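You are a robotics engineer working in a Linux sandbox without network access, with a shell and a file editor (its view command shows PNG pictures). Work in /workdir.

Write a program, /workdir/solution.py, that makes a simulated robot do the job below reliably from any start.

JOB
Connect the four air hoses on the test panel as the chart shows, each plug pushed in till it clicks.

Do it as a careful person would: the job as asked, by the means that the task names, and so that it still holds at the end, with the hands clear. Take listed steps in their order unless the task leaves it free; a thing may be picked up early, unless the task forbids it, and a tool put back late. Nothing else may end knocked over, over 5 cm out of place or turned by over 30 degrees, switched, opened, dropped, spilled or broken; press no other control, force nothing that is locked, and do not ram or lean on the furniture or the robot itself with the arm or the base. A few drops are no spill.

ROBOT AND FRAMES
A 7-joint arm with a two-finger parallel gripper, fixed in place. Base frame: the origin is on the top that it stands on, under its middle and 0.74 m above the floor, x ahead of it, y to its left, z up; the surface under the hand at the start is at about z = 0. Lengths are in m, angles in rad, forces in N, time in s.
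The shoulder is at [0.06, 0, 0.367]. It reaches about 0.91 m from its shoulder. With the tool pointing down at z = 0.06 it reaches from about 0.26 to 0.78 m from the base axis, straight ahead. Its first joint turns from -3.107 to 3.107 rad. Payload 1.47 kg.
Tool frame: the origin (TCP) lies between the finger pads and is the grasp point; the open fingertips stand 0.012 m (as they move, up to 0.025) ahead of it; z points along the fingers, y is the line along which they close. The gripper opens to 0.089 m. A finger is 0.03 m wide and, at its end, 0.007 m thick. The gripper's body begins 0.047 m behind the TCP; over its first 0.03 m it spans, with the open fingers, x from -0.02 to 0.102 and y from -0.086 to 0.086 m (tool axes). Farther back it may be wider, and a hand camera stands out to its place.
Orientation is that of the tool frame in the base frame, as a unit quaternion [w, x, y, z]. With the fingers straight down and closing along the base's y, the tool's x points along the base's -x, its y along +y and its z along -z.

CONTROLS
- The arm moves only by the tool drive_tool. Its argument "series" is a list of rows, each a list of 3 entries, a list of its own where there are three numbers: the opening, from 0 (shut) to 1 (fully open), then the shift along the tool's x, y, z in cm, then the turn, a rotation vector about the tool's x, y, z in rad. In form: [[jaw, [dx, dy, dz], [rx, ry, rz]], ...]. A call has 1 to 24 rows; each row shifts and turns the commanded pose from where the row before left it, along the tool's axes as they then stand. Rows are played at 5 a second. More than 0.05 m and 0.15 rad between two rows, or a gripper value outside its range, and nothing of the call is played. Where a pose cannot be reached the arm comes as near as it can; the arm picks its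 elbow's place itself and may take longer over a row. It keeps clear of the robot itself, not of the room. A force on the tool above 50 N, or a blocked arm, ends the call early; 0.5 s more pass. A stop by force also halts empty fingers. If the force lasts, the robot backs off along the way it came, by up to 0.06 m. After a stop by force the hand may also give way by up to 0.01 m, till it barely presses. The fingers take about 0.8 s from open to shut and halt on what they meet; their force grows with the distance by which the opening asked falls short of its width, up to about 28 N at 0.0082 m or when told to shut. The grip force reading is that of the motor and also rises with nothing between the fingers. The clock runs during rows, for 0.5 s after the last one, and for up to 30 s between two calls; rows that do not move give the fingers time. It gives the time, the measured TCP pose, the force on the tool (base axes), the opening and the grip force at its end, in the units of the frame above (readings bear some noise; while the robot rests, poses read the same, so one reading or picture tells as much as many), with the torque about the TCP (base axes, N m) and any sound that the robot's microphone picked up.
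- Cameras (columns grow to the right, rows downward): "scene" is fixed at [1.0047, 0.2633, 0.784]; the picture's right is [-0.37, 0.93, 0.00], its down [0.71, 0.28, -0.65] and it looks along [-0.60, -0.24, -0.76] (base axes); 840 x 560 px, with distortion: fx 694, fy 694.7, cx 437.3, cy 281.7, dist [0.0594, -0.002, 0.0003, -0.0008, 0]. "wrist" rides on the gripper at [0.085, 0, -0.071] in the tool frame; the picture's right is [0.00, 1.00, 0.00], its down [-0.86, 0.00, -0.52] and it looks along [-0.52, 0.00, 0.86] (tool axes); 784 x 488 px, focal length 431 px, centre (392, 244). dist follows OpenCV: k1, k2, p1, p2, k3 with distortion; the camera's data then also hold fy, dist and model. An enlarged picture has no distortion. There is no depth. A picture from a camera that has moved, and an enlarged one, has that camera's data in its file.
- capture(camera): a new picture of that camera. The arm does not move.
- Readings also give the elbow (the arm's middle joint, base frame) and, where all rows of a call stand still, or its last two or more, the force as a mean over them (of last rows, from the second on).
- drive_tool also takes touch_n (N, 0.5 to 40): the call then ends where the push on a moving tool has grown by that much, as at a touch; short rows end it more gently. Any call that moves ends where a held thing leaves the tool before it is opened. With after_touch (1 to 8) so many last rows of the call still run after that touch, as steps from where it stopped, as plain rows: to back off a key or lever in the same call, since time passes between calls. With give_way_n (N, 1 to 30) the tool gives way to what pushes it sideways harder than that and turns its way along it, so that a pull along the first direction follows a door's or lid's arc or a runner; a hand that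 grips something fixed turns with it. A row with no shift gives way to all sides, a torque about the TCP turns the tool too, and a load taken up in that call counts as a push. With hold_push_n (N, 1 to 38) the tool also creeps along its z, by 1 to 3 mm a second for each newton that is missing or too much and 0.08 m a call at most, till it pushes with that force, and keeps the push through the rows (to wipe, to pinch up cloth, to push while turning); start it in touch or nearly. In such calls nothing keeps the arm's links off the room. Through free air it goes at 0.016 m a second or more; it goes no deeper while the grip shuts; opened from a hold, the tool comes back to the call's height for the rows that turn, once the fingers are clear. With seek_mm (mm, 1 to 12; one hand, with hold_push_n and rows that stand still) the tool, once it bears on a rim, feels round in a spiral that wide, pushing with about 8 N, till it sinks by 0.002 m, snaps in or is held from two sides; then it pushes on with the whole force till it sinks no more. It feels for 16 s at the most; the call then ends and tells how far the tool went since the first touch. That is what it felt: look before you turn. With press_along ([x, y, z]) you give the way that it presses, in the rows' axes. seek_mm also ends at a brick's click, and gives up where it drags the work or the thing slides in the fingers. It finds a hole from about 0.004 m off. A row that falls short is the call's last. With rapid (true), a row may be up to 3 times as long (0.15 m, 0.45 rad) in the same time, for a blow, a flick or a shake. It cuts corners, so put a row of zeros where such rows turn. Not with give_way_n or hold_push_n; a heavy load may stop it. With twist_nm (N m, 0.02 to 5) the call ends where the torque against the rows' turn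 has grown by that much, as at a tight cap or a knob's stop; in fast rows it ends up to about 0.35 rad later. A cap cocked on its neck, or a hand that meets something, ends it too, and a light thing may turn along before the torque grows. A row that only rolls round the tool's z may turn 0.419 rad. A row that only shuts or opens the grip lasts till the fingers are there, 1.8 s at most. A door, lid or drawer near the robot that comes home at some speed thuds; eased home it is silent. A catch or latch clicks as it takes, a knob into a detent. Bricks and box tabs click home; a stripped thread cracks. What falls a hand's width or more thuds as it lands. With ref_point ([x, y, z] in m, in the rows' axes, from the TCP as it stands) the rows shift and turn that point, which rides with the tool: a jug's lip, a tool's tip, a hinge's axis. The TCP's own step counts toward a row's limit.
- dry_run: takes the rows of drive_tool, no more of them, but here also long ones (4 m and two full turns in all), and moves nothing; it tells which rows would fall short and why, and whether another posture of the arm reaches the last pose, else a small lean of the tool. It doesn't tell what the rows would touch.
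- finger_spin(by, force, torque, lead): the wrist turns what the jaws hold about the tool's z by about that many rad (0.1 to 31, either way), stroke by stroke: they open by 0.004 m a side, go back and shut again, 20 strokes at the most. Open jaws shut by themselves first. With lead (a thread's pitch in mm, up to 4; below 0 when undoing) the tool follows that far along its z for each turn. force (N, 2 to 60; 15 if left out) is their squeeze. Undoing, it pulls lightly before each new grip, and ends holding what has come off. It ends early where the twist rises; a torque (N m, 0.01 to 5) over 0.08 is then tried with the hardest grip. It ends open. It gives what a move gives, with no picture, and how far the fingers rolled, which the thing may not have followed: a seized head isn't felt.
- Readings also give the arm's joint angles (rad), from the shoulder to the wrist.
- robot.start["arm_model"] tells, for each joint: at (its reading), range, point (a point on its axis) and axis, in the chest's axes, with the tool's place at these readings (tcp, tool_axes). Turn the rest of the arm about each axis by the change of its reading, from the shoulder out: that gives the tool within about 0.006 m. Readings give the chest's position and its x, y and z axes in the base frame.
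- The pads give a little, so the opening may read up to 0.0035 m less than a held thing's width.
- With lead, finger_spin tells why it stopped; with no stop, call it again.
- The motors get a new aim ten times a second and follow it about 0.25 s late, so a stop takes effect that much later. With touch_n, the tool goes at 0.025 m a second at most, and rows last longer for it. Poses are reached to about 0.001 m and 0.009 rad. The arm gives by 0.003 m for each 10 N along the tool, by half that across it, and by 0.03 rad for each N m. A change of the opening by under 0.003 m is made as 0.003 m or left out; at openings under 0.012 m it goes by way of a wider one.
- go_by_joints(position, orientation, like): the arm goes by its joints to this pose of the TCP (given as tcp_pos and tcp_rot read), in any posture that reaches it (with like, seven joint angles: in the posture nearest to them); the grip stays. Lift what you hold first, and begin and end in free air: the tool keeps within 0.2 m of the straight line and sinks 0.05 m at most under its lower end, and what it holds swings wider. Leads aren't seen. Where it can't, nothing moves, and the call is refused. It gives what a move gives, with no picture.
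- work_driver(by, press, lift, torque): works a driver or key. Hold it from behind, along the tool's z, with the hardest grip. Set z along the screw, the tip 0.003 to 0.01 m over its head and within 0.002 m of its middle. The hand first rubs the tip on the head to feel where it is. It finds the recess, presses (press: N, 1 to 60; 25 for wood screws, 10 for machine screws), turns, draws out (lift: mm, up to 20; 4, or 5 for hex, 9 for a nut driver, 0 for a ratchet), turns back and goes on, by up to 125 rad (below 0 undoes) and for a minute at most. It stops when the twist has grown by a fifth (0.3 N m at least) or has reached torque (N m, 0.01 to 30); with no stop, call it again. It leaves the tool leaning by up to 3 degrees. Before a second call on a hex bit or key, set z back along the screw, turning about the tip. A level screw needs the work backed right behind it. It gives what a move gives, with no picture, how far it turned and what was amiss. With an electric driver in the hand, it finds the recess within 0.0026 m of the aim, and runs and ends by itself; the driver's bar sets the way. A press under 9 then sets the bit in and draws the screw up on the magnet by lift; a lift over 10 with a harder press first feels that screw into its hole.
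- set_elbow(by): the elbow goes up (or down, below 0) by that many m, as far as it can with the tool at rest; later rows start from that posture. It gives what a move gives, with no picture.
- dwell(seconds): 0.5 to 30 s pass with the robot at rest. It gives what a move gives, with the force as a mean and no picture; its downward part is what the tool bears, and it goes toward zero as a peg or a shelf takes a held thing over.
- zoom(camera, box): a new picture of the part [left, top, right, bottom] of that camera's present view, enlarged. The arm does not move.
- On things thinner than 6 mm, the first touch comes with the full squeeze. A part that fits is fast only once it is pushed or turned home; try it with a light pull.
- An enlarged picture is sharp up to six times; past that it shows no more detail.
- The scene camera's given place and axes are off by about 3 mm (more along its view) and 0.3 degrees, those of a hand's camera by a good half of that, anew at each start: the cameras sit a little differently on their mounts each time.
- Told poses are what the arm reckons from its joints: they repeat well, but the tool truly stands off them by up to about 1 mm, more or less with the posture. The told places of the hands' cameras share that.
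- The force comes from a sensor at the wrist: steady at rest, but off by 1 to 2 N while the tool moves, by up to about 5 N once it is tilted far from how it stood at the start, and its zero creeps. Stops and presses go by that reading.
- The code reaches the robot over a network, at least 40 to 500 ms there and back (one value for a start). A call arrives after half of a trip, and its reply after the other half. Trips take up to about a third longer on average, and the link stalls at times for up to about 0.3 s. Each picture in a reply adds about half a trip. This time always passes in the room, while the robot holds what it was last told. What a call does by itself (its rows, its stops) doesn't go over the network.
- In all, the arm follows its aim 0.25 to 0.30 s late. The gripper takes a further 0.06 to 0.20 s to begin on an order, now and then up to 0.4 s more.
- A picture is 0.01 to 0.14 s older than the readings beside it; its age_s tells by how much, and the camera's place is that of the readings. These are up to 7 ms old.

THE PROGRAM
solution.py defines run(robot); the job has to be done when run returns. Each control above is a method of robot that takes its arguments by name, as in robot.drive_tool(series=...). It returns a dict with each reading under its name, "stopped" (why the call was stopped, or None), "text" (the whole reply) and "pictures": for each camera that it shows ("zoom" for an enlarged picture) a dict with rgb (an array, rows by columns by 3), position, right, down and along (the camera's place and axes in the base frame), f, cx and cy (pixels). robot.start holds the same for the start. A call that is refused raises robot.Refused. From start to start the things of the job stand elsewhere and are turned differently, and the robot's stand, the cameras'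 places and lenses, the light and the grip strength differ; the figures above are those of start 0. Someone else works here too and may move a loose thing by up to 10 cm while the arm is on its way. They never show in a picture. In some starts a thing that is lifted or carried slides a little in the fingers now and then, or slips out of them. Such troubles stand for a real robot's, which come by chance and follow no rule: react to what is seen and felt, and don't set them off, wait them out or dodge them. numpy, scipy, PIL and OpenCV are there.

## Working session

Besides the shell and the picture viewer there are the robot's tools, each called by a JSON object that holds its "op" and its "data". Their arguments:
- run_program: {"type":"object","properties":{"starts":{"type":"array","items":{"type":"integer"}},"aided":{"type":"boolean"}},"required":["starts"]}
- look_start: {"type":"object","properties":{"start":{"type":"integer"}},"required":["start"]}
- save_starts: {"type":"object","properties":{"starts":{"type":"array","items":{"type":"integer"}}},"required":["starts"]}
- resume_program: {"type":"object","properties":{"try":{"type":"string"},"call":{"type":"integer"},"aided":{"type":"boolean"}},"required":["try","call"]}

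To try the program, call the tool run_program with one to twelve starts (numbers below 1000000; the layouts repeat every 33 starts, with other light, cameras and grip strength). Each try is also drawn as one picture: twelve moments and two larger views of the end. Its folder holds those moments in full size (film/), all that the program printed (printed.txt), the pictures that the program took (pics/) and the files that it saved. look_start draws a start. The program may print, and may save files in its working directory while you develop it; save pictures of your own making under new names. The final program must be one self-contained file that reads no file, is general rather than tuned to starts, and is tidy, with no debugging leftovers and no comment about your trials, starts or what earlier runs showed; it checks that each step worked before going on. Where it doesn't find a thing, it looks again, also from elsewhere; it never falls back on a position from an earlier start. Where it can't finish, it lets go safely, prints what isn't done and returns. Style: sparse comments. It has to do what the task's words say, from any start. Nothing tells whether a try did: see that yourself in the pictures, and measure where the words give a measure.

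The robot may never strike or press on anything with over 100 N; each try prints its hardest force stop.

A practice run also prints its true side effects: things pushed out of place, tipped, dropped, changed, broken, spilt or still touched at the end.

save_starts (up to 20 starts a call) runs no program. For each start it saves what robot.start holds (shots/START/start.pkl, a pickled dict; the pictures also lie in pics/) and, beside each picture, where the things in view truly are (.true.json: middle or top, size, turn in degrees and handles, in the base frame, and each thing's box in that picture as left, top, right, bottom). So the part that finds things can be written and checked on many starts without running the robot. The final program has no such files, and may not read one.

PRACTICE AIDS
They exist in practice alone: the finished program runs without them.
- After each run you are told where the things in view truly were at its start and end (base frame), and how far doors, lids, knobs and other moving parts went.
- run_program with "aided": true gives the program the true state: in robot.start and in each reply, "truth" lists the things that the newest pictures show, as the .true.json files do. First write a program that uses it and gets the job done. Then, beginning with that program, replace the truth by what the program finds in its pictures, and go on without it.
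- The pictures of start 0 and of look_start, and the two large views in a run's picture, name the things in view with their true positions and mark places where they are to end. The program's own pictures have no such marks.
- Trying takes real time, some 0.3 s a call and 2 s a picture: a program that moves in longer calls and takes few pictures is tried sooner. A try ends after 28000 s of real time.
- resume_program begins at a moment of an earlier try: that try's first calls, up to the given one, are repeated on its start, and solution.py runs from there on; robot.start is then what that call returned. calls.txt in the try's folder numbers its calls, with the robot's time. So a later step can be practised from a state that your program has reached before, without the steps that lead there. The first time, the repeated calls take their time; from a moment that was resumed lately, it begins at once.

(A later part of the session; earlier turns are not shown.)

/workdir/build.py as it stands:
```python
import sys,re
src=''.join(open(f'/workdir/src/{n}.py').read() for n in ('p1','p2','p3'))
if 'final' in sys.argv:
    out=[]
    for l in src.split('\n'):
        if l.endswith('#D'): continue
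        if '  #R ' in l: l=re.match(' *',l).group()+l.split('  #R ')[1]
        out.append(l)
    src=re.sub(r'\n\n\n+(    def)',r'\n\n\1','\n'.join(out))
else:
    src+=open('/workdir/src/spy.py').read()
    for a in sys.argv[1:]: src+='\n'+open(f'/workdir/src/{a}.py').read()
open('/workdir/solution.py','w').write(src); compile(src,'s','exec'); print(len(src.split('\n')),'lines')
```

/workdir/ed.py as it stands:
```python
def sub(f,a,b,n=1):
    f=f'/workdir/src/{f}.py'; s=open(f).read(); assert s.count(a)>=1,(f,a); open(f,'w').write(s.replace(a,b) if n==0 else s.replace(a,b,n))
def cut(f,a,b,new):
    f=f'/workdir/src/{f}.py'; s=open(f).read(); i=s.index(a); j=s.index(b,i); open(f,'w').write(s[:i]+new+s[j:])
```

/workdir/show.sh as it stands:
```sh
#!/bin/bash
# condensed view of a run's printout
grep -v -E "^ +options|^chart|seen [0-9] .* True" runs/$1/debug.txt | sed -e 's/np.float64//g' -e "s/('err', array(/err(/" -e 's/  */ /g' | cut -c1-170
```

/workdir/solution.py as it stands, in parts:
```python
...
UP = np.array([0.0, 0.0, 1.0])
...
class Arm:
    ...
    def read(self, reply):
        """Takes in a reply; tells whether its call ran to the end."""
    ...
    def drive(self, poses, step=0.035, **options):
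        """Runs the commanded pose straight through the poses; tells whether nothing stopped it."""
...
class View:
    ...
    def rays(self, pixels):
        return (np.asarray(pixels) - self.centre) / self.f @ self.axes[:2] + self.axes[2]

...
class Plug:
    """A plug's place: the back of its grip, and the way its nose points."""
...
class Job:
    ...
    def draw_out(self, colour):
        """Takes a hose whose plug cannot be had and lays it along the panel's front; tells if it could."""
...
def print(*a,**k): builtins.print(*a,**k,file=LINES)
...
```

```bash
cd /workdir; sed -n 518,700p src/p3.py; cat src/spy.py; cat src/portdrops.py; ls runs | tail -30
```

```text
    def carry(self, port, grasp, held, side):
        """Stands the plug over its port; gives the port's exact place, or None."""
        arm = self.arm
        rot, target = self.standing(held, side), self.panel.port(port)
        tip = rot @ held.at(TIP)
        near = (target - tip + 0.055 * UP + 0.05 * side, rot)
        lifted = grasp.lifted
        while self.clearance(between(lifted, near, 10)[:-1], arm.gap) < 0.025 and lifted[0][2] < 0.2:
            lifted = (lifted[0] + 0.02 * UP, lifted[1])
        arm.robot.tag = 'carry ' + self.chart[port] + port  #D
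        way = [(arm.aim[0] + 0.02 * UP, grasp.rot), lifted, near]
        found = None
        for height in (0.045, 0.014):
            if not arm.go(*way, (target - tip + height * UP, rot)) or arm.gap < 0.011:
                return None
            way = []
            arm.robot.tag = 'port ' + self.chart[port] + port  #D
            arm.settle()
            seen = locate_port(arm.look_closely(target, 0.035), target)
            print(None if seen is None else np.round(1e3 * (self.panel.local(seen) - (PORTS[port], 0, 0)), 1))  #D
            if seen is not None:
                found = target = seen
        self.panel_in_doubt = found is None
        return found

    def plug_in(self, port, grasp, held, side):
        arm, colour = self.arm, self.chart[port]
        rot = self.standing(held, side)
        turned = np.column_stack([side, np.cross(UP, side), UP])
        bias = turned @ (np.sum(self.offsets, 0) / (len(self.offsets) + 1) * np.array([1, 1, 0]))
        target = self.carry(port, grasp, held, side)
        for _ in range(0 if target is None else 2):
            now = self.see_in_hand(held)
            if now is None:
                break
            arm.heard = arm.heard.replace("snap", "")
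            zero = self.find_hole(now, target + bias, rot, side)
            if zero is not None and self.push_home(now, target, zero):
                self.offsets.append(np.clip((arm.pos + rot @ now.at(TIP) - target) @ turned, -0.002, 0.002))
                print('   SEATED', colour, port, 'offset', np.round(1e3 * (arm.pos + rot @ now.at(TIP) - target) @ turned, 1), 'az', round(np.degrees(np.arccos(min(1, side @ self.panel.front)))), 't', arm.robot.last['time_s'])  #D
                self.seated.add(port)
                self.withdraw(side)
                return
            arm.go((arm.pos + 0.02 * UP, rot))
            arm.settle()
            if zero is None:
                break
        self.give_back(colour, held)
        raise Trouble(f"the {colour} plug did not get into port {port}")

    def give_back(self, colour, held):
        if self.arm.gap > 0.0015:
            self.put_down(colour, held)
        else:
            self.let_go()

    # The whole job

    def partner(self, port):
        return next(n for n, c in self.chart.items() if c == self.chart[port] and n != port)

    def order(self):
        """Short hoses first; the long ones sag in front of the ports, so they are closed last."""
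        pairs = sorted({tuple(sorted((n, self.partner(n)), key=lambda p: abs(PORTS[p]))) for n in PORTS},
                       key=lambda pair: abs(PORTS[pair[0]] - PORTS[pair[1]]))
        short, long = pairs[:2], pairs[2:]
        return [n for pair in short for n in pair] + [pair[0] for pair in long] + [pair[1] for pair in long], short

    def choose(self, port, plugs, either_end):
        """The port to go on with, and the plug that lies nearer its end of the panel."""
        ends = sorted((port, self.partner(port)), key=PORTS.get)
        plugs = sorted(plugs, key=lambda p: self.panel.local(p.middle)[0])
        if either_end and len(plugs) == 2:
            # Begin at the port from which the other plug is drawn along, not pushed away.
            port = ends[np.argmax([np.linalg.norm(self.panel.port(n) - p.middle) for n, p in zip(ends, plugs[::-1])])]
        return port, plugs[0 if port == ends[0] else -1]

    def connect(self, port, either_end):
        """Puts one plug of the port's hose in, with new tries from a fresh look when a step fails."""
        colour, ruled_out, tried = self.chart[port], [], []
        for attempt in range(10):
            if self.panel_in_doubt and len(PORTS) - len(self.seated) >= 4:
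                self.panel_in_doubt = False
                with suppress(Trouble):
                    self.search_panel()
            self.arm.robot.tag = 'over ' + colour + port  #D
            plugs = self.search_plugs(colour, ruled_out)
            try:
                if not plugs or attempt in (1, 2) and len(plugs) < self.open_ends(colour):
                    raise OutOfReach(f"a {colour} plug is out of sight")
                port, rough = self.choose(port, plugs, either_end)
                print('==', colour, port, rough.middle, np.round(self.panel.local(rough.middle), 3), rough.nose, len(plugs))  #D
                taken = self.pick(port, rough, tried)
                if taken:
                    self.plug_in(port, *taken)
                    return
            except Trouble as trouble:
                print(f"Trying again: {trouble}.")
                self.rise()
                if isinstance(trouble, NotThere):
                    ruled_out.append(rough)
                if isinstance(trouble, OutOfReach) or len(ruled_out) > 1 or len(tried) > 2:
                    if not self.draw_out(colour) and not plugs:
                        return
                    ruled_out, tried = [], []

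    def check(self):
        """Looks whether each plug still stands in its port; a port whose ring shows is empty."""
        panel = self.panel
        unsure = set(self.seated)
        for along, slope in ((0, 1.0), (0.1, 0.6), (-0.1, 1.6)):
            self.arm.robot.tag = 'check'  #D
            target = panel.centre + along * panel.along
            view = self.look_from(*camera_pose(target, -panel.front - slope * UP, 0.36, UP))
            for n in sorted(unsure):
                face = panel.port(n) + PLUG_R * panel.front + np.linspace(0.012, 0.028, 9)[:, None, None] * UP
                face = face + np.linspace(-0.004, 0.004, 5)[:, None] * panel.along
                share = np.mean(view.sample(view.tint(self.chart[n]), face) > 0.35)  #D
                print(n, round(share, 2), end='; ')  #D
                if np.mean(view.sample(view.tint(self.chart[n]), face) > 0.35) > 0.7:
                    unsure.discard(n)
                elif is_empty(self.arm.look_closely(panel.port(n), 0.07), panel.port(n)):
                    unsure.discard(n)
                    self.seated.discard(n)
            if not unsure:
                break

    def stand_clear(self):
        panel = self.panel
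        for front in (0.24, 0.18, 0.1):
            if self.travel(panel.centre + front * panel.front + 0.39 * UP, frame(-UP, panel.front)):
                break

    def run(self):
        self.search_panel()
        self.search_chart()
        order, short = self.order()
        for _ in range(3):
            for port in order:
                if any(port in pair and not self.seated & set(pair) for pair in short):
                    self.connect(port, either_end=True)
                if port not in self.seated:
                    self.connect(port, either_end=False)
            self.check()
            if len(self.seated) == len(PORTS):
                break
        self.stand_clear()


def run(robot):
    robot = Spy(robot)  #D
    job = Job(robot)
    try:
        job.run()
    except (Trouble, robot.Refused) as trouble:
        print(f"Stopped: {trouble}.")
        job.let_go()
    finally:  #D
        robot.finish()  #D
    left = [n for n in PORTS if n not in job.seated]
    print("Not connected: port " + ", ".join(left) + "." if left else "All four hoses are connected.")


import pickle
np.set_printoptions(precision=3, suppress=True, linewidth=200)
import builtins,io,re
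LINES=io.StringIO()
def print(*a,**k): builtins.print(*a,**k,file=LINES)
class Spy:
    def __init__(s,r):
        s.r=r; s.start=r.start; s.Refused=r.Refused; s.log=[]; s.tag=''; s.last=r.start; s.truth=r.start.get('truth'); s.n=0
    def __getattr__(s,n):
        f=getattr(s.r,n)
        def g(**k):
            o=f(**k); s.n+=1
            if 'tcp_pos' in o: s.last=o
            if o.get('pictures'):
                s.truth=o.get('truth')
                for c,p in o['pictures'].items():
                    d={a:b for a,b in p.items() if a!='rgb'}; d['png']=cv2.imencode('.png',p['rgb'][...,::-1])[1]
                    d.update(tag=s.tag,cam=c,truth=o.get('truth'),pos=s.last['tcp_pos'],rot=s.last['tcp_rot'],t=s.last['time_s'],gap=s.last['finger_gap'],n=s.n); s.log.append(d)
            if o['stopped'] and 'as was asked' not in o['stopped']: print('   STOP',s.n,s.tag,n,o['stopped'][:110])
            if 'heard' in o and o['heard']!='snap': print('   HEARD',s.n,o['heard'],s.tag)
            return o
        return g
    def near(s,colour,p):
        T=[t for t in s.truth or [] if t['name'].endswith(colour+' hose plug')]
        return min(T,key=lambda t:np.linalg.norm(t['centre']-p.at(.02))) if T else None
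    def report_plug(s,colour,p):
        t=s.near(colour,p)
        print('      call',s.n,'plug',p.middle,p.nose,'' if t is None else ('err',np.round(1e3*(p.at(.02)-t['centre'])@frame(p.nose,UP+[1e-3,0,0]),1),t['tilt']))
    def report_held(s,p,held):
        w,x,y,z=s.last['tcp_rot']; R=Rotation.from_quat([x,y,z,w]).as_matrix(); pos=np.array(s.last['tcp_pos'])
        if p is None: print('      held None'); return
        t=s.near('',p); F=frame(held.nose,[1,0,0])
        print('      call',s.n,'held moved',np.round(1e3*(p.in_tool(pos,R).back-held.back)@F,1),round(1e3*p.width,1),'' if t is None else ('err',np.round(1e3*(p.at(.02)-t['centre'])@R@F,1),t['tilt']))
    def finish(s):
        pickle.dump(s.log,open('log.pkl','wb')); t=LINES.getvalue(); open('debug.txt','w').write(t)
        builtins.print('seated',t.count('SEATED'),{k:t.count(k) for k in ('TESTDROP','Trying','not where','STOP','HEARD','short','regrip','way of','put down','try 1 0','Stopped','DRAWN','no route','refused') if k in t})
        globals()['print']=builtins.print
_get=Spy.__getattr__
def _with_drops(s,n):
    g=_get(s,n)
    if n!='drive_tool': return g
    def h(**k):
        if 'rng' not in s.__dict__: s.rng=np.random.default_rng(int(abs(s.start['pictures']['wrist']['rgb'].astype(int).sum()))%99991); s.drops=0; s.seen=''; s.cnt=0; s.when=-1
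        if s.tag!=s.seen:
            s.seen=s.tag; s.cnt=0; s.when=int(s.rng.integers(0,4)) if s.tag.startswith('port') and s.drops<2 and s.rng.random()<0.35 else -1
        s.cnt+=1
        if s.cnt-1==s.when:
            s.drops+=1; z=[0,0,0]
            g(series=[[0.3,z,z]]); o=g(series=[[0,z,z]])
            print('   TESTDROP',s.n,s.tag,s.when,o['tcp_pos'],o['finger_gap']); o['stopped']='test'; return o
        return g(**k)
    return h
Spy.__getattr__=_with_drops
016_start60
016_start61
016_start62
016_start64
016_start65
016_start66
017_start24
017_start25
017_start26
017_start27
017_start28
017_start29
018_start24
018_start27
018_start28
018_start30
018_start31
018_start32
019_start1
019_start28
019_start30
019_start32
019_start4
019_start9
020_start30
020_start32
020_start36
020_start38
020_start4
020_start40
```

```bash
cd /workdir; ./show.sh 020_start32 | grep -v -E "ring |held moved|try 0 0|pressed|firm|call [0-9]+ plug" | head -120
```

```text
mount [-0.1 1.4 4.4] panel [ 0.577 -0.048 0.042] [-0.997 0.08 0. ] 2
== red 2 [0.825 0.052 0.012] [-0.239 0.119 -0.03 ] [ 0.991 -0.131 0. ] 2
 touch True -2.5 0.2 gap 0.0136
 SEATED red 2 offset [ -0.5 0.4 -10.1] az 0 t 55.4
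== red A [0.386 0.064 0.012] [ 0.199 0.096 -0.03 ] [-0.924 0.383 0. ] 1
 touch True -0.4 -0.2 gap 0.0136
 SEATED red A offset [ -0.4 0.4 -10.5] az 0 t 98.1
== green C [0.382 0.106 0.012] [ 0.207 0.138 -0.03 ] [-1. 0. 0.] 2
 touch True -0.9 -0.5 gap 0.0136
 SEATED green C offset [ -0.3 0.3 -10.2] az 0 t 140.8
== green 4 [0.766 0.075 0.012] [-0.179 0.138 -0.03 ] [0.924 0.383 0. ] 1
 touch True 0.2 -0.0 gap 0.0136
Trying again: the green plug was not taken properly.
== green 4 [0.773 0.082 0.012] [-0.185 0.146 -0.03 ] [0.707 0.707 0. ] 1
 touch True -0.1 0.0 gap 0.0136
 SEATED green 4 offset [ -0.4 0.2 -10.2] az 0 t 211.6
== blue B [0.383 0.146 0.012] [ 0.209 0.178 -0.03 ] [-0.991 0.131 0. ] 2
 touch True -0.8 -0.3 gap 0.0136
 SEATED blue B offset [ 0.1 0.6 -10.2] az 0 t 252.2
== yellow 3 [0.828 0.176 0.012] [-0.233 0.243 -0.03 ] [ 0.991 -0.131 0. ] 2
 touch True -1.2 0.1 gap 0.0136
 TESTDROP 261 port yellow3 2 [0.6788, -0.0346, 0.1285] 0.0
Trying again: the yellow plug did not get into port 3.
== yellow 3 [ 0.725 -0.12 0.012] [-0.153 -0.06 -0.03 ] [0.966 0.259 0. ] 2
Trying again: the yellow plug is not where it seemed to be.
 by way of high 0.06
Trying again: a yellow plug is out of sight.
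 hose 2492 209 [((-0.25), array([ 0.069, 0.056, -0.007]))]
 touch True 1.9 0.7 gap 0.0027
 DRAWN True [ 0.069 0.056 -0.007] [0.003 0.13 0. ] [0.003 0.129 0. ] 0.0027 [ 0. -0.1 0.2]
== yellow 3 [ 0.691 -0.108 0.012] [-0.119 -0.051 -0.03 ] [ 0.5 -0.866 0. ] 2
Trying again: the yellow plug is not where it seemed to be.
== yellow 3 [0.407 0.168 0.012] [ 0.187 0.201 -0.03 ] [-0.866 0.5 0. ] 1
 touch True -0.4 0.4 gap 0.0136
 SEATED yellow 3 offset [ -0.7 0.3 -10.3] az 0 t 433.4
== blue 1 [0.804 0.119 0.012] [-0.213 0.185 -0.03 ] [0.707 0.707 0. ] 1
 touch True -0.6 0.9 gap 0.0136
 TESTDROP 393 port blue1 3 [0.7497, -0.0373, 0.0996] 0.0027
 put down [0.742 0.134 0.012] [ 0.817 0.577 -0. ] 2.4
Trying again: the blue plug did not get into port 1.
== blue 1 [0.744 0.146 0.012] [-0.151 0.207 -0.03 ] [-0.131 0.991 0. ] 1
 touch False -3.5 0.0 gap 0.0136
 put down [0.7 0.168 0.012] [ 0.702 0.712 -0. ] 0.8
== blue 1 [0.705 0.159 0.012] [-0.111 0.217 -0.03 ] [-0.383 0.924 0. ] 1
 touch True -0.7 -0.1 gap 0.0136
 put down [0.768 0.087 0.012] [ 0.906 0.423 -0. ] 1.4
== blue 1 [0.773 0.081 0.012] [-0.185 0.145 -0.03 ] [-0.131 0.991 0. ] 1
 touch True -1.1 0.3 gap 0.0136
 put down [0.743 0.149 0.012] [ 0.795 0.606 -0. ] 0.8
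== blue 1 [0.76 0.142 0.012] [-0.167 0.204 -0.03 ] [0. 1. 0.] 1
 short [-0.038 -0.005 0.074] [0.001 0.01 0.002] [-0.182 1.408 0.648 0.372 0.194 1.447 -1.646] [0.3 2. 0.9]
 short [-0.001 -0.001 0.008] [ 0.005 -0.005 -0.002] [-0.169 1.6 0.62 0.414 0.208 1.328 -1.841] [0.4 1.6 1.3]
Trying again: the blue plug was missed.
 hose 2456 316 [((-0.37), array([-0.167, 0.182, -0.007]))]
 touch True -1.4 0.6 gap 0.0027
 DRAWN True [-0.167 0.182 -0.007] [0.099 0.13 0. ] [ 0.1 0.129 -0. ] 0.0027 [-0.3 0.6 0.1]
== blue 1 [0.46 0.084 0.012] [ 0.127 0.122 -0.03 ] [-0.991 -0.131 0. ] 1
 touch True 0.2 0.2 gap 0.0136
 SEATED blue 1 offset [ -0.6 0.3 -10.8] az 12 t 744.7
== yellow D [ 0.686 -0.105 0.012] [-0.113 -0.048 -0.03 ] [-0.609 -0.793 0. ] 1
Trying again: the yellow plug lies out of reach.
 hose 2224 242 [((-0.22), array([-0.252, 0.001, 0.054]))]
 touch False -2.9 0.0 gap 0.0
 DRAWN False [-0.201 0.031 0.034] [-0.044 0.13 0. ] [-0.201 0.031 0.034] 0.0 [0. 0.2 0. ]
 touch False -3.2 -0.6 gap 0.0027
 DRAWN True [-0.105 0. 0.095] [0.042 0.13 0. ] [-0.106 -0.001 0.084] 0.0027 [ 0.4 -0.7 1.7]
== yellow D [ 0.687 -0.104 0.012] [-0.114 -0.047 -0.03 ] [ 0.609 -0.793 0. ] 1
Trying again: the yellow plug lies out of reach.
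 HEARD 627 pop draw yellow
 hose 1624 278 [((-0.25), array([-0.276, -0.059, 0.018]))]
 touch False -2.9 -0.0 gap 0.0148
 DRAWN True [-0.122 -0.04 0.049] [0.03 0.13 0. ] [-0.123 -0.04 0.05 ] 0.0148 [ 0.9 0.3 -0.1]
== yellow D [ 0.708 -0.152 0.012] [-0.139 -0.093 -0.03 ] [-0.259 0.966 0. ] 1
Trying again: the yellow plug is not where it seemed to be.
== yellow D [ 0.73 -0.155 0.012] [-0.161 -0.094 -0.03 ] [-0.383 0.924 0. ] 1
Trying again: the yellow plug is not where it seemed to be.
 hose 1611 276 [((-0.24), array([-0.275, -0.058, 0.021]))]
 touch False -2.3 0.6 gap 0.0032
 HEARD 697 pop draw yellow
 DRAWN True [-0.13 -0.056 0.075] [0.026 0.13 0. ] [-0.132 -0.058 0.074] 0.0032 [-1.7 -2. -1.7]
== yellow D [ 0.706 -0.158 0.012] [-0.137 -0.099 -0.03 ] [0. 1. 0.] 1
Trying again: the yellow plug is not where it seemed to be.
== yellow D [ 0.707 -0.136 0.012] [-0.136 -0.077 -0.03 ] [0.131 0.991 0. ] 1
Trying again: the yellow plug is not where it seemed to be.
 hose 1650 263 [((-0.25), array([-0.282, -0.045, 0.03 ]))]
 touch False -2.6 0.3 gap 0.0027
 DRAWN True [-0.119 -0.042 0.052] [0.029 0.13 0. ] [-0.12 -0.043 0.056] 0.0024 [-1.5 0.2 -1.3]
== yellow D [ 0.706 -0.157 0.012] [-0.138 -0.098 -0.03 ] [0. 1. 0.] 1
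Trying again: the yellow plug is not where it seemed to be.
== yellow D [ 0.708 -0.135 0.012] [-0.137 -0.076 -0.03 ] [0.131 0.991 0. ] 1
Trying again: the yellow plug lies out of reach.
 hose 1544 262 [((-0.24), array([-0.278, -0.047, 0.028]))]
 touch True -0.5 -0.4 gap 0.0156
 DRAWN True [-0.125 -0.056 0.026] [0.019 0.13 0. ] [-0.126 -0.055 0.027] 0.0148 [ 1.4 2. -0.5]
== yellow D [ 0.707 -0.157 0.012] [-0.138 -0.098 -0.03 ] [-0.259 0.966 0. ] 1
Trying again: the yellow plug lies out of reach.
 hose 1640 250 [((-0.25), array([-0.279, -0.048, 0.027]))]
 touch False -2.8 -0.1 gap 0.0145
 DRAWN True [-0.123 -0.054 0.042] [0.017 0.13 0. ] [-0.125 -0.053 0.042] 0.0145 [ 2.2 1.7 -0.4]
== yellow D [ 0.707 -0.156 0.012] [-0.138 -0.097 -0.03 ] [-0.259 0.966 0. ] 1
Trying again: the yellow plug lies out of reach.
 hose 1724 259 [((-0.25), array([-0.278, -0.049, 0.025]))]
 touch False -2.4 -0.1 gap 0.0032
 DRAWN True [-0.129 -0.062 0.072] [0.031 0.13 0. ] [-0.13 -0.062 0.072] 0.0032 [0.7 2.7 0.9]
== yellow D [ 0.706 -0.156 0.012] [-0.138 -0.097 -0.03 ] [-0.259 0.966 0. ] 1
Trying again: the yellow plug lies out of reach.
 hose 1611 264 [((-0.25), array([-0.281, -0.053, 0.025]))]
 touch False -3.3 -0.1 gap 0.0148
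 DRAWN True [-0.123 -0.054 0.037] [0.019 0.13 0. ] [-0.125 -0.053 0.037] 0.0148 [ 1.6 1.7 -0.6]
== yellow D [ 0.707 -0.155 0.012] [-0.138 -0.097 -0.03 ] [-0.259 0.966 0. ] 1
Trying again: the yellow plug lies out of reach.
 hose 1595 263 [((-0.24), array([-0.275, -0.051, 0.023]))]
 touch False -2.9 -0.0 gap 0.0032
 DRAWN True [-0.128 -0.061 0.07 ] [0.032 0.13 0. ] [-0.129 -0.06 0.068] 0.0032 [0.5 2. 1.3]
== yellow D [ 0.707 -0.155 0.012] [-0.138 -0.096 -0.03 ] [-0.131 0.991 0. ] 1
Trying again: the yellow plug lies out of reach.
 hose 1687 244 [((-0.24), array([-0.276, -0.053, 0.021]))]
 touch False -3.4 -0.2 gap 0.0145
 DRAWN True [-0.122 -0.052 0.045] [0.018 0.13 0. ] [-0.124 -0.051 0.045] 0.0145 [ 3. 1.2 -0.5]
== yellow D [ 0.707 -0.152 0.012] [-0.138 -0.094 -0.03 ] [-0.259 0.966 0. ] 1
```

```bash
cd /workdir; cp -r src src_v2a; python - <<'E'
from ed import sub,cut
sub('p3','''        self.seated = set()
        self.overview''','''        self.seated, self.unseen = set(), set()
        self.caught = []
        self.overview''')
sub('p3','''                arm.drive([(grasp.pos + 0.025 * UP, grasp.rot), lifted, over], touch_n=7)
''','''                if not arm.drive([(grasp.pos + 0.025 * UP, grasp.rot), lifted, over], touch_n=6):
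                    self.caught.append(colour)
                    self.panel_in_doubt = True
''')
sub('p3','''                    if not self.draw_out(colour) and not plugs:
                        return
''','''                    if self.caught.count(colour) >= 3 or not (self.draw_out(colour) or plugs):
                        return
''')
sub('p3','''        unsure = set(self.seated)
''','''        self.unseen = set(self.seated)
''')
sub('p3','for n in sorted(unsure):','for n in sorted(self.unseen):')
sub('p3','unsure.discard(n)','self.unseen.discard(n)',0)
sub('p3','            if not unsure:','            if not self.unseen:')
sub('p3','''    print("Not connected: port " + ", ".join(left) + "." if left else "All four hoses are connected.")
''','''    if left:
        print(f"Not connected: port {', '.join(left)}.")
    if job.unseen:
        print(f"Clicked in, but not seen in place at the end: port {', '.join(sorted(job.unseen))}.")
    if not left and not job.unseen:
        print("All four hoses are connected.")
''')
sub('p2','''    plug = Plug(view.origin + reach[0] * rays[:, 0] - rear_r * toward + offset * across, nose)
    plug.width = right - left  #D
    return plug
''','''    plug = Plug(view.origin + reach[0] * rays[:, 0] - rear_r * toward + offset * across, nose)  #D
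    plug.width = right - left  #D
    return plug  #R return Plug(view.origin + reach[0] * rays[:, 0] - rear_r * toward + offset * across, nose)
''')
E
python build.py final; python -m pyflakes solution.py 2>&1 | head; awk 'length>120' solution.py | wc -l; grep -n -E "print|#" solution.py
```

```text
1288 lines
python3.13: No module named pyflakes
0
14:# Panel: its ports along the row, the height of their faces and the radius of their brass rings.
18:# Plate, blocks, valves, jaws and the room left for chart and wall: (along, along, front, front, top).
26:# Plug, measured along its axis from the back of its coloured grip.
30:# Hand: the fingers lean against the plug's axis, so that a plug taken lying flat can be stood
31:# upright. Their lowest corner reaches DIP past the axis, HOLD_AT from the back of the grip.
37:# Outline of an open finger in the wrist picture (pixels from its middle), and its distance.
688:    # Getting about
750:    # Finding things
854:    # Taking a plug
1063:    # Plugging in
1186:    # The whole job
1203:            # Begin at the port from which the other plug is drawn along, not pushed away.
1225:                print(f"Trying again: {trouble}.")
1279:        print(f"Stopped: {trouble}.")
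1283:        print(f"Not connected: port {', '.join(left)}.")
1285:        print(f"Clicked in, but not seen in place at the end: port {', '.join(sorted(job.unseen))}.")
1287:        print("All four hoses are connected.")
```

```bash
cd /workdir; python - <<'E'
import ast,re,collections
s=open('solution.py').read(); t=ast.parse(s)
words=collections.Counter(re.findall(r'[A-Za-z_][A-Za-z_0-9]*',s))
for n in ast.walk(t):
    if isinstance(n,(ast.FunctionDef,ast.ClassDef)) and words[n.name]<2 and not n.name.startswith('__'): print('unused def',n.name)
    if isinstance(n,ast.FunctionDef):
        st={x.id for x in ast.walk(n) if isinstance(x,ast.Name) and isinstance(x.ctx,ast.Store)}|{a.arg for a in n.args.args}
        ld={x.id for x in ast.walk(n) if isinstance(x,ast.Name) and isinstance(x.ctx,ast.Load)}
        u=st-ld-{'_','self'}
        if u: print(n.name,u)
for n in t.body:
    if isinstance(n,ast.Assign):
        for x in ast.walk(n.targets[0]):
            if isinstance(x,ast.Name) and words[x.id]<2: print('unused const',x.id)
    if isinstance(n,(ast.Import,ast.ImportFrom)):
        for a in n.names:
            if words[a.asname or a.name]<2: print('unused import',a.name)
for n in ast.walk(t):
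    if isinstance(n,ast.Attribute) and isinstance(n.ctx,ast.Store) and words[n.attr]<2: print('attr',n.attr)
print('ok')
E
cp solution.py solution_v2.py
```

```text
fit_plug {'stats'}
ok
```

{"op": "run_program", "data": {"starts": [67,68,69,70,71,72,73,74,75,76,77,78]}}

```text
start 67: the program ran to its end; ended at 468 s after 345 calls; force stops 0; side effects: none; picture: runs/021_start67/film.png
truly, at the start (base frame, m): blue air hose middle [0.409, 0.227, 0.012]; blue hose plug middle [0.636, 0.225, 0.016], turned -90.0 degrees; blue hose plug middle [0.181, 0.229, 0.016], turned -90.0 degrees; red air hose middle [0.408, 0.145, 0.012]; red hose plug middle [0.636, 0.143, 0.016], turned -90.0 degrees; red hose plug middle [0.18, 0.147, 0.016], turned -90.0 degrees; yellow air hose middle [0.409, 0.268, 0.012]; yellow hose plug middle [0.637, 0.266, 0.016], turned -90.0 degrees; yellow hose plug middle [0.181, 0.27, 0.016], turned -90.0 degrees; green air hose middle [0.408, 0.186, 0.012]; green hose plug middle [0.636, 0.184, 0.016], turned -90.0 degrees; green hose plug middle [0.18, 0.188, 0.016], turned -90.0 degrees; hose chart middle [0.48, -0.211, 0.133], turned 179.0 degrees; air test panel middle [0.53, 0.011, 0.021], turned 179.0 degrees; hose board middle [0.408, 0.212, 0.005], turned 180.0 degrees
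truly, at the end (base frame, m): blue air hose middle [0.578, 0.034, 0.093]; blue hose plug middle [0.706, 0.034, 0.052], turned -68.0 degrees; blue hose plug middle [0.446, 0.038, 0.052], turned 114.0 degrees; red air hose middle [0.569, -0.026, 0.129]; red hose plug middle [0.668, 0.035, 0.052], turned -69.0 degrees; red hose plug middle [0.516, 0.037, 0.052], turned 67.0 degrees; yellow air hose middle [0.478, 0.0, 0.131]; yellow hose plug middle [0.63, 0.036, 0.052], turned -69.0 degrees; yellow hose plug middle [0.354, 0.04, 0.052], turned 68.0 degrees; green air hose middle [0.477, -0.022, 0.127]; green hose plug middle [0.592, 0.036, 0.052], turned -68.0 degrees; green hose plug middle [0.392, 0.039, 0.052], turned 67.0 degrees
All four hoses are connected.

start 68: the program ran to its end; ended at 384 s after 374 calls; force stops 0; side effects: none; picture: runs/021_start68/film.png
truly, at the start (base frame, m): blue air hose middle [0.587, 0.147, 0.012]; blue hose plug middle [0.815, 0.143, 0.016], turned -91.0 degrees; blue hose plug middle [0.36, 0.15, 0.016], turned -91.0 degrees; red air hose middle [0.586, 0.065, 0.012]; red hose plug middle [0.814, 0.061, 0.016], turned -91.0 degrees; red hose plug middle [0.358, 0.068, 0.016], turned -91.0 degrees; yellow air hose middle [0.588, 0.188, 0.012]; yellow hose plug middle [0.816, 0.184, 0.016], turned -91.0 degrees; yellow hose plug middle [0.36, 0.191, 0.016], turned -91.0 degrees; green air hose middle [0.587, 0.106, 0.012]; green hose plug middle [0.814, 0.102, 0.016], turned -91.0 degrees; green hose plug middle [0.359, 0.109, 0.016], turned -91.0 degrees
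truly, at the end (base frame, m): blue air hose middle [0.598, -0.052, 0.101]; blue hose plug middle [0.711, -0.054, 0.052], turned -25.0 degrees; blue hose plug middle [0.451, -0.049, 0.052], turned 113.0 degrees; red air hose middle [0.578, -0.122, 0.115]; red hose plug middle [0.673, -0.054, 0.052], turned -69.0 degrees; red hose plug middle [0.521, -0.051, 0.052], turned 66.0 degrees; yellow air hose middle [0.484, -0.08, 0.141]; yellow hose plug middle [0.635, -0.053, 0.052], turned -69.0 degrees; yellow hose plug middle [0.359, -0.048, 0.052], turned 67.0 degrees; green air hose middle [0.523, -0.109, 0.097]; green hose plug middle [0.597, -0.052, 0.052], turned -24.0 degrees; green hose plug middle [0.397, -0.048, 0.052], turned 113.0 degrees; hose board middle [0.587, 0.132, 0.005], turned 179.0 degrees
Trying again: the green plug was not taken properly.
All four hoses are connected.

start 69: the program ran to its end; ended at 374 s after 364 calls; force stops 0; side effects: none; picture: runs/021_start69/film.png
truly, at the start (base frame, m): blue air hose middle [0.578, 0.256, 0.012]; blue hose plug middle [0.805, 0.258, 0.016], turned -89.0 degrees; blue hose plug middle [0.35, 0.253, 0.016], turned -89.0 degrees; red air hose middle [0.579, 0.174, 0.012]; red hose plug middle [0.806, 0.176, 0.016], turned -89.0 degrees; red hose plug middle [0.351, 0.171, 0.016], turned -89.0 degrees; yellow air hose middle [0.577, 0.297, 0.012]; yellow hose plug middle [0.805, 0.299, 0.016], turned -89.0 degrees; yellow hose plug middle [0.349, 0.294, 0.016], turned -89.0 degrees; green air hose middle [0.578, 0.214, 0.012]; green hose plug middle [0.806, 0.217, 0.016], turned -89.0 degrees; green hose plug middle [0.35, 0.212, 0.016], turned -89.0 degrees;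 hose chart middle [0.627, -0.194, 0.133], turned 177.0 degrees; light switch rocker middle [0.62, -0.436, 0.453], turned to 7.0 degrees (shut -7.0, open 7.0); air test panel middle [0.531, 0.032, 0.021], turned -176.0 degrees
truly, at the end (base frame, m): blue air hose middle [0.594, 0.062, 0.106]; blue hose plug middle [0.705, 0.07, 0.052], turned -19.0 degrees; blue hose plug middle [0.446, 0.052, 0.052], turned 117.0 degrees; red air hose middle [0.582, 0.006, 0.145]; red hose plug middle [0.667, 0.067, 0.052], turned -64.0 degrees; red hose plug middle [0.516, 0.057, 0.052], turned 72.0 degrees; yellow air hose middle [0.482, 0.027, 0.144]; yellow hose plug middle [0.629, 0.065, 0.052], turned -64.0 degrees; yellow hose plug middle [0.354, 0.046, 0.052], turned 71.0 degrees; green air hose middle [0.523, 0.002, 0.114]; green hose plug middle [0.592, 0.062, 0.052], turned -19.0 degrees; green hose plug middle [0.392, 0.049, 0.052], turned 118.0 degrees; hose board middle [0.578, 0.24, 0.005], turned -179.0 degrees
truly, parts that move: light switch rocker turns from -7 (shut) to 7 (open) degrees: 7 at the start, 7 to 7 on the way, 7 at the end
Trying again: the green plug was not taken properly.
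All four hoses are connected.

start 70: the program ran to its end; ended at 393 s after 367 calls; force stops 0; side effects: none; picture: runs/021_start70/film.png
truly, at the start (base frame, m): blue air hose middle [0.542, 0.083, 0.012]; blue hose plug middle [0.769, 0.078, 0.016], turned -91.0 degrees; blue hose plug middle [0.314, 0.088, 0.016], turned -91.0 degrees; red air hose middle [0.54, 0.002, 0.012]; red hose plug middle [0.767, -0.004, 0.016], turned -91.0 degrees; red hose plug middle [0.312, 0.006, 0.016], turned -91.0 degrees; yellow air hose middle [0.542, 0.124, 0.012]; yellow hose plug middle [0.77, 0.119, 0.016], turned -91.0 degrees; yellow hose plug middle [0.315, 0.129, 0.016], turned -91.0 degrees; green air hose middle [0.541, 0.042, 0.012]; green hose plug middle [0.768, 0.037, 0.016], turned -91.0 degrees; green hose plug middle [0.313, 0.047, 0.016], turned -91.0 degrees; air test panel middle [0.641, -0.114, 0.021], turned 177.0 degrees; hose chart middle [0.621, -0.359, 0.133], turned 167.0 degrees; hose board middle [0.541, 0.068, 0.005], turned 179.0 degrees
truly, at the end (base frame, m): blue air hose middle [0.694, -0.092, 0.093]; blue hose plug middle [0.818, -0.098, 0.052], turned -47.0 degrees; blue hose plug middle [0.559, -0.084, 0.052], turned 111.0 degrees; red air hose middle [0.682, -0.154, 0.13]; red hose plug middle [0.78, -0.096, 0.052], turned -58.0 degrees; red hose plug middle [0.628, -0.088, 0.052], turned 65.0 degrees; yellow air hose middle [0.584, -0.088, 0.108]; yellow hose plug middle [0.742, -0.094, 0.052], turned -71.0 degrees; yellow hose plug middle [0.467, -0.079, 0.052], turned 65.0 degrees; green air hose middle [0.589, -0.145, 0.128]; green hose plug middle [0.704, -0.092, 0.052], turned -72.0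 degrees; green hose plug middle [0.505, -0.081, 0.052], turned 65.0 degrees
All four hoses are connected.

start 71: the program ran to its end; ended at 354 s after 346 calls; force stops 0; side effects: none; picture: runs/021_start71/film.png
truly, at the start (base frame, m): blue air hose middle [0.581, 0.199, 0.012]; blue hose plug middle [0.809, 0.208, 0.016], turned -88.0 degrees; blue hose plug middle [0.354, 0.189, 0.016], turned -88.0 degrees; red air hose middle [0.585, 0.117, 0.012]; red hose plug middle [0.812, 0.126, 0.016], turned -88.0 degrees; red hose plug middle [0.357, 0.107, 0.016], turned -88.0 degrees; yellow air hose middle [0.579, 0.24, 0.012]; yellow hose plug middle [0.807, 0.249, 0.016], turned -88.0 degrees; yellow hose plug middle [0.352, 0.23, 0.016], turned -88.0 degrees; green air hose middle [0.583, 0.158, 0.012]; green hose plug middle [0.81, 0.167, 0.016], turned -88.0 degrees; green hose plug middle [0.355, 0.148, 0.016], turned -88.0 degrees; hose board middle [0.582, 0.183, 0.005], turned -178.0 degrees
truly, at the end (base frame, m): blue air hose middle [0.61, 0.01, 0.098]; blue hose plug middle [0.724, 0.011, 0.052], turned -21.0 degrees; blue hose plug middle [0.464, 0.004, 0.052], turned 115.0 degrees; red air hose middle [0.597, -0.042, 0.15]; red hose plug middle [0.686, 0.01, 0.052], turned -67.0 degrees; red hose plug middle [0.534, 0.006, 0.052], turned 69.0 degrees; yellow air hose middle [0.497, -0.018, 0.145]; yellow hose plug middle [0.648, 0.009, 0.052], turned -66.0 degrees; yellow hose plug middle [0.372, 0.002, 0.052], turned 25.0 degrees; green air hose middle [0.538, -0.051, 0.089]; green hose plug middle [0.61, 0.008, 0.052], turned -21.0 degrees; green hose plug middle [0.41, 0.003, 0.052], turned 115.0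 degrees; hose board middle [0.582, 0.183, 0.005], turned -178.0 degrees
All four hoses are connected.

start 72: the program ran to its end; ended at 490 s after 368 calls; force stops 0; side effects: none; picture: runs/021_start72/film.png
truly, at the start (base frame, m): blue air hose middle [0.64, 0.187, 0.012]; blue hose plug middle [0.867, 0.187, 0.016], turned -90.0 degrees; blue hose plug middle [0.412, 0.188, 0.016], turned -90.0 degrees; red air hose middle [0.639, 0.106, 0.012]; red hose plug middle [0.867, 0.105, 0.016], turned -90.0 degrees; red hose plug middle [0.412, 0.106, 0.016], turned -90.0 degrees; yellow air hose middle [0.64, 0.228, 0.012]; yellow hose plug middle [0.867, 0.228, 0.016], turned -90.0 degrees; yellow hose plug middle [0.412, 0.229, 0.016], turned -90.0 degrees; green air hose middle [0.639, 0.146, 0.012]; green hose plug middle [0.867, 0.146, 0.016], turned -90.0 degrees; green hose plug middle [0.412, 0.147, 0.016], turned -90.0 degrees; hose chart middle [0.582, -0.261, 0.133], turned 178.0 degrees; air test panel middle [0.587, -0.025, 0.021], turned 177.0 degrees
truly, at the end (base frame, m): blue air hose middle [0.651, -0.002, 0.098]; blue hose plug middle [0.764, -0.007, 0.052], turned -14.0 degrees; blue hose plug middle [0.504, 0.005, 0.052], turned 111.0 degrees; red air hose middle [0.634, -0.074, 0.115]; red hose plug middle [0.726, -0.006, 0.052], turned -70.0 degrees; red hose plug middle [0.574, 0.002, 0.052], turned 65.0 degrees; yellow air hose middle [0.537, -0.026, 0.142]; yellow hose plug middle [0.688, -0.004, 0.052], turned -71.0 degrees; yellow hose plug middle [0.412, 0.01, 0.052], turned 66.0 degrees; green air hose middle [0.581, -0.018, 0.079]; green hose plug middle [0.65, -0.002, 0.052], turned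 -25.0 degrees; green hose plug middle [0.45, 0.008, 0.052], turned 111.0 degrees; hose board middle [0.64, 0.172, 0.005], turned 180.0 degrees
Trying again: the green plug was not taken properly.
All four hoses are connected.

start 73: the program ran to its end; ended at 390 s after 352 calls; force stops 0; side effects: none; picture: runs/021_start73/film.png
truly, at the start (base frame, m): blue air hose middle [0.548, 0.244, 0.012]; blue hose plug middle [0.775, 0.232, 0.016], turned -93.0 degrees; blue hose plug middle [0.321, 0.255, 0.016], turned -93.0 degrees; red air hose middle [0.544, 0.162, 0.012]; red hose plug middle [0.771, 0.15, 0.016], turned -93.0 degrees; red hose plug middle [0.316, 0.173, 0.016], turned -93.0 degrees; yellow air hose middle [0.55, 0.285, 0.012]; yellow hose plug middle [0.778, 0.273, 0.016], turned -93.0 degrees; yellow hose plug middle [0.323, 0.296, 0.016], turned -93.0 degrees; green air hose middle [0.546, 0.203, 0.012]; green hose plug middle [0.773, 0.191, 0.016], turned -93.0 degrees; green hose plug middle [0.318, 0.214, 0.016], turned -93.0 degrees; hose board middle [0.547, 0.229, 0.005], turned 177.0 degrees
truly, at the end (base frame, m): blue air hose middle [0.651, 0.02, 0.133]; blue hose plug middle [0.763, 0.064, 0.052], turned -6.0 degrees; blue hose plug middle [0.503, 0.046, 0.052], turned 119.0 degrees; red air hose middle [0.632, -0.003, 0.138]; red hose plug middle [0.725, 0.062, 0.052], turned -63.0 degrees; red hose plug middle [0.573, 0.051, 0.052], turned 73.0 degrees; yellow air hose middle [0.542, 0.012, 0.138]; yellow hose plug middle [0.687, 0.059, 0.052], turned -64.0 degrees; yellow hose plug middle [0.412, 0.039, 0.052], turned 72.0 degrees; green air hose middle [0.538, -0.005, 0.139]; green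 hose plug middle [0.649, 0.056, 0.052], turned -64.0 degrees; green hose plug middle [0.449, 0.042, 0.052], turned 72.0 degrees; hose board middle [0.547, 0.229, 0.005], turned 177.0 degrees
All four hoses are connected.

start 74: the program ran to its end; ended at 397 s after 380 calls; force stops 0; side effects: none; picture: runs/021_start74/film.png
truly, at the start (base frame, m): blue air hose middle [0.527, 0.089, 0.012]; blue hose plug middle [0.755, 0.081, 0.016], turned -92.0 degrees; blue hose plug middle [0.299, 0.098, 0.016], turned -92.0 degrees; red air hose middle [0.524, 0.008, 0.012]; red hose plug middle [0.752, -0.001, 0.016], turned -92.0 degrees; red hose plug middle [0.296, 0.016, 0.016], turned -92.0 degrees; yellow air hose middle [0.529, 0.13, 0.012]; yellow hose plug middle [0.756, 0.122, 0.016], turned -92.0 degrees; yellow hose plug middle [0.301, 0.139, 0.016], turned -92.0 degrees; green air hose middle [0.526, 0.048, 0.012]; green hose plug middle [0.753, 0.04, 0.016], turned -92.0 degrees; green hose plug middle [0.298, 0.057, 0.016], turned -92.0 degrees; hose chart middle [0.508, -0.349, 0.133], turned -172.0 degrees; air test panel middle [0.477, -0.123, 0.021], turned -177.0 degrees; hose board middle [0.526, 0.074, 0.005], turned 178.0 degrees
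truly, at the end (base frame, m): blue air hose middle [0.54, -0.094, 0.102]; blue hose plug middle [0.651, -0.088, 0.052], turned -20.0 degrees; blue hose plug middle [0.392, -0.101, 0.052], turned 117.0 degrees; red air hose middle [0.527, -0.155, 0.14]; red hose plug middle [0.614, -0.09, 0.052], turned -65.0 degrees; red hose plug middle [0.462, -0.098, 0.052], turned 70.0 degrees; yellow air hose middle [0.427, -0.133, 0.138]; yellow hose plug middle [0.575, -0.092, 0.052], turned -65.0 degrees; yellow hose plug middle [0.3, -0.106, 0.052], turned 57.0 degrees; green air hose middle [0.467, -0.155, 0.089]; green hose plug middle [0.538, -0.094, 0.052], turned -19.0 degrees; green hose plug middle [0.338, -0.104, 0.052], turned 116.0 degrees; hose board middle [0.526, 0.074, 0.005], turned 178.0 degrees
Trying again: the green plug was not taken properly.
Trying again: the green plug was not taken properly.
Clicked in, but not seen in place at the end: port 4.

start 75: the program ran to its end; ended at 473 s after 367 calls; force stops 0; side effects: none; picture: runs/021_start75/film.png
truly, at the start (base frame, m): blue air hose middle [0.593, 0.258, 0.012]; blue hose plug middle [0.821, 0.258, 0.016], turned -90.0 degrees; blue hose plug middle [0.365, 0.258, 0.016], turned -90.0 degrees; red air hose middle [0.593, 0.176, 0.012]; red hose plug middle [0.821, 0.176, 0.016], turned -90.0 degrees; red hose plug middle [0.365, 0.176, 0.016], turned -90.0 degrees; yellow air hose middle [0.593, 0.299, 0.012]; yellow hose plug middle [0.821, 0.299, 0.016], turned -90.0 degrees; yellow hose plug middle [0.365, 0.299, 0.016], turned -90.0 degrees; green air hose middle [0.593, 0.217, 0.012]; green hose plug middle [0.821, 0.217, 0.016], turned -90.0 degrees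; green hose plug middle [0.365, 0.217, 0.016], turned -90.0 degrees; hose chart middle [0.67, -0.172, 0.133], turned -178.0 degrees; air test panel middle [0.522, 0.037, 0.021], turned -176.0 degrees
truly, at the end (base frame, m): blue air hose middle [0.586, 0.067, 0.103]; blue hose plug middle [0.696, 0.074, 0.052], turned -19.0 degrees; blue hose plug middle [0.437, 0.058, 0.052], turned 117.0 degrees; red air hose middle [0.605, 0.013, 0.143]; red hose plug middle [0.658, 0.072, 0.052], turned -20.0 degrees; red hose plug middle [0.506, 0.062, 0.052], turned 117.0 degrees; yellow air hose middle [0.472, 0.03, 0.141]; yellow hose plug middle [0.62, 0.07, 0.052], turned -64.0 degrees; yellow hose plug middle [0.345, 0.051, 0.052], turned 71.0 degrees; green air hose middle [0.513, 0.008, 0.081]; green hose plug middle [0.582, 0.067, 0.052], turned -19.0 degrees; green hose plug middle [0.383, 0.054, 0.052], turned 117.0 degrees; hose board middle [0.593, 0.243, 0.005], turned 180.0 degrees
Trying again: the red plug was not taken properly.
Clicked in, but not seen in place at the end: port 4.

start 76: the program ran to its end; ended at 494 s after 358 calls; force stops 0; side effects: none; picture: runs/021_start76/film.png
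truly, at the start (base frame, m): blue air hose middle [0.539, 0.185, 0.012]; blue hose plug middle [0.767, 0.176, 0.016], turned -92.0 degrees; blue hose plug middle [0.312, 0.194, 0.016], turned -92.0 degrees; red air hose middle [0.536, 0.103, 0.012]; red hose plug middle [0.764, 0.094, 0.016], turned -92.0 degrees; red hose plug middle [0.309, 0.112, 0.016], turned -92.0 degrees; yellow air hose middle [0.541, 0.226, 0.012]; yellow hose plug middle [0.769, 0.216, 0.016], turned -92.0 degrees; yellow hose plug middle [0.314, 0.235, 0.016], turned -92.0 degrees; green air hose middle [0.538, 0.144, 0.012]; green hose plug middle [0.765, 0.135, 0.016], turned -92.0 degrees; green hose plug middle [0.31, 0.153, 0.016], turned -92.0 degrees; air test panel middle [0.477, -0.03, 0.021], turned 177.0 degrees; hose board middle [0.539, 0.17, 0.005], turned 178.0 degrees; hose chart middle [0.515, -0.244, 0.133], turned -178.0 degrees
truly, at the end (base frame, m): blue air hose middle [0.542, -0.008, 0.105]; blue hose plug middle [0.654, -0.012, 0.052], turned -26.0 degrees; blue hose plug middle [0.394, -0.001, 0.052], turned 111.0 degrees; red air hose middle [0.515, -0.071, 0.125]; red hose plug middle [0.616, -0.01, 0.052], turned -70.0 degrees; red hose plug middle [0.464, -0.004, 0.052], turned 65.0 degrees; yellow air hose middle [0.426, -0.032, 0.142]; yellow hose plug middle [0.577, -0.009, 0.052], turned -70.0 degrees; yellow hose plug middle [0.302, 0.003, 0.052], turned 66.0 degrees; green air hose middle [0.465, -0.061, 0.085]; green hose plug middle [0.54, -0.007, 0.052], turned -25.0 degrees; green hose plug middle [0.34, 0.002, 0.052], turned 111.0 degrees; hose board middle [0.539, 0.17, 0.005], turned 178.0 degrees
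Clicked in, but not seen in place at the end: port 4.

start 77: the program ran to its end; ended at 503 s after 340 calls; force stops 0; side effects: none; picture: runs/021_start77/film.png
truly, at the start (base frame, m): blue air hose middle [0.466, 0.195, 0.012]; blue hose plug middle [0.694, 0.198, 0.016], turned -89.0 degrees; blue hose plug middle [0.238, 0.192, 0.016], turned -89.0 degrees; red air hose middle [0.467, 0.113, 0.012]; red hose plug middle [0.695, 0.116, 0.016], turned -89.0 degrees; red hose plug middle [0.239, 0.11, 0.016], turned -89.0 degrees; yellow air hose middle [0.465, 0.236, 0.012]; yellow hose plug middle [0.693, 0.239, 0.016], turned -89.0 degrees; yellow hose plug middle [0.238, 0.233, 0.016], turned -89.0 degrees; green air hose middle [0.467, 0.154, 0.012]; green hose plug middle [0.694, 0.157, 0.016], turned -89.0 degrees; green hose plug middle [0.239, 0.151, 0.016], turned -89.0 degrees; hose board middle [0.466, 0.18, 0.005], turned -179.0 degrees
truly, at the end (base frame, m): blue air hose middle [0.583, 0.001, 0.106]; blue hose plug middle [0.695, -0.001, 0.052], turned -23.0 degrees; blue hose plug middle [0.435, 0.0, 0.052], turned 113.0 degrees; red air hose middle [0.558, -0.061, 0.132]; red hose plug middle [0.657, -0.001, 0.052], turned -68.0 degrees; red hose plug middle [0.505, 0.0, 0.052], turned 67.0 degrees; yellow air hose middle [0.47, -0.036, 0.137]; yellow hose plug middle [0.619, -0.001, 0.052], turned -69.0 degrees; yellow hose plug middle [0.343, 0.0, 0.052], turned 68.0 degrees; green air hose middle [0.468, -0.058, 0.131]; green hose plug middle [0.581, -0.001, 0.052], turned -68.0 degrees; green hose plug middle [0.381, 0.0, 0.052], turned 67.0 degrees; hose board middle [0.466, 0.18, 0.005], turned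 -179.0 degrees
All four hoses are connected.

start 78: the program ran to its end; ended at 424 s after 360 calls; force stops 0; side effects: none; picture: runs/021_start78/film.png
truly, at the start (base frame, m): blue air hose middle [0.53, 0.235, 0.012]; blue hose plug middle [0.757, 0.228, 0.016], turned -92.0 degrees; blue hose plug middle [0.302, 0.242, 0.016], turned -92.0 degrees; red air hose middle [0.527, 0.154, 0.012]; red hose plug middle [0.755, 0.146, 0.016], turned -92.0 degrees; red hose plug middle [0.3, 0.16, 0.016], turned -92.0 degrees; yellow air hose middle [0.531, 0.276, 0.012]; yellow hose plug middle [0.759, 0.269, 0.016], turned -92.0 degrees; yellow hose plug middle [0.303, 0.283, 0.016], turned -92.0 degrees; green air hose middle [0.528, 0.194, 0.012]; green hose plug middle [0.756, 0.187, 0.016], turned -92.0 degrees; green hose plug middle [0.301, 0.201, 0.016], turned -92.0 degrees; hose board middle [0.529, 0.22, 0.005], turned 178.0 degrees
truly, at the end (base frame, m): blue air hose middle [0.592, 0.045, 0.1]; blue hose plug middle [0.705, 0.035, 0.052], turned -27.0 degrees; blue hose plug middle [0.446, 0.055, 0.052], turned 109.0 degrees; red air hose middle [0.566, -0.025, 0.111]; red hose plug middle [0.667, 0.038, 0.052], turned -72.0 degrees; red hose plug middle [0.515, 0.05, 0.052], turned 64.0 degrees; yellow air hose middle [0.479, 0.022, 0.142]; yellow hose plug middle [0.629, 0.041, 0.052], turned -72.0 degrees; yellow hose plug middle [0.354, 0.062, 0.052], turned 64.0 degrees; green air hose middle [0.516, -0.003, 0.115]; green hose plug middle [0.591, 0.044, 0.052], turned -27.0 degrees; green hose plug middle [0.392, 0.059, 0.052], turned 109.0 degrees; hose board middle [0.529, 0.22, 0.005], turned 178.0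 degrees
Trying again: the green plug was not taken properly.
All four hoses are connected.
```

```bash
cd /workdir; cmp solution.py solution_v2.py && echo same; ls runs/021_start74 runs/021_start74/film; ls runs/021_start74/pics | tail -24; tail -14 runs/021_start74/calls.txt | cut -c1-200
```

```text
same
runs/021_start74:
calls.txt
film
film.png
pics
printed.txt
solution.py

runs/021_start74/film:
00_0s.png
01_25s.png
02_44s.png
03_66s.png
04_91s.png
05_120s.png
06_144s.png
07_180s.png
08_224s.png
09_278s.png
10_330s.png
11_397s.png
382_zoom.json
382_zoom.png
388_zoom.json
388_zoom.png
391_zoom.json
391_zoom.png
394_zoom.json
394_zoom.png
395_zoom.json
395_zoom.png
402_zoom.json
402_zoom.png
412_wrist.json
412_wrist.png
413_zoom.json
413_zoom.png
415_wrist.json
415_wrist.png
416_zoom.json
416_zoom.png
418_wrist.json
418_wrist.png
419_zoom.json
419_zoom.png
367 383.7 s drive_tool
368 385.0 s drive_tool
369 387.4 s drive_tool
370 389.0 s go_by_joints
371 390.6 s drive_tool
372 390.6 s capture
373 390.8 s zoom
374 392.3 s go_by_joints
375 392.3 s capture
376 392.4 s zoom
377 394.3 s go_by_joints
378 394.4 s capture
379 394.5 s zoom
380 396.6 s go_by_joints
```

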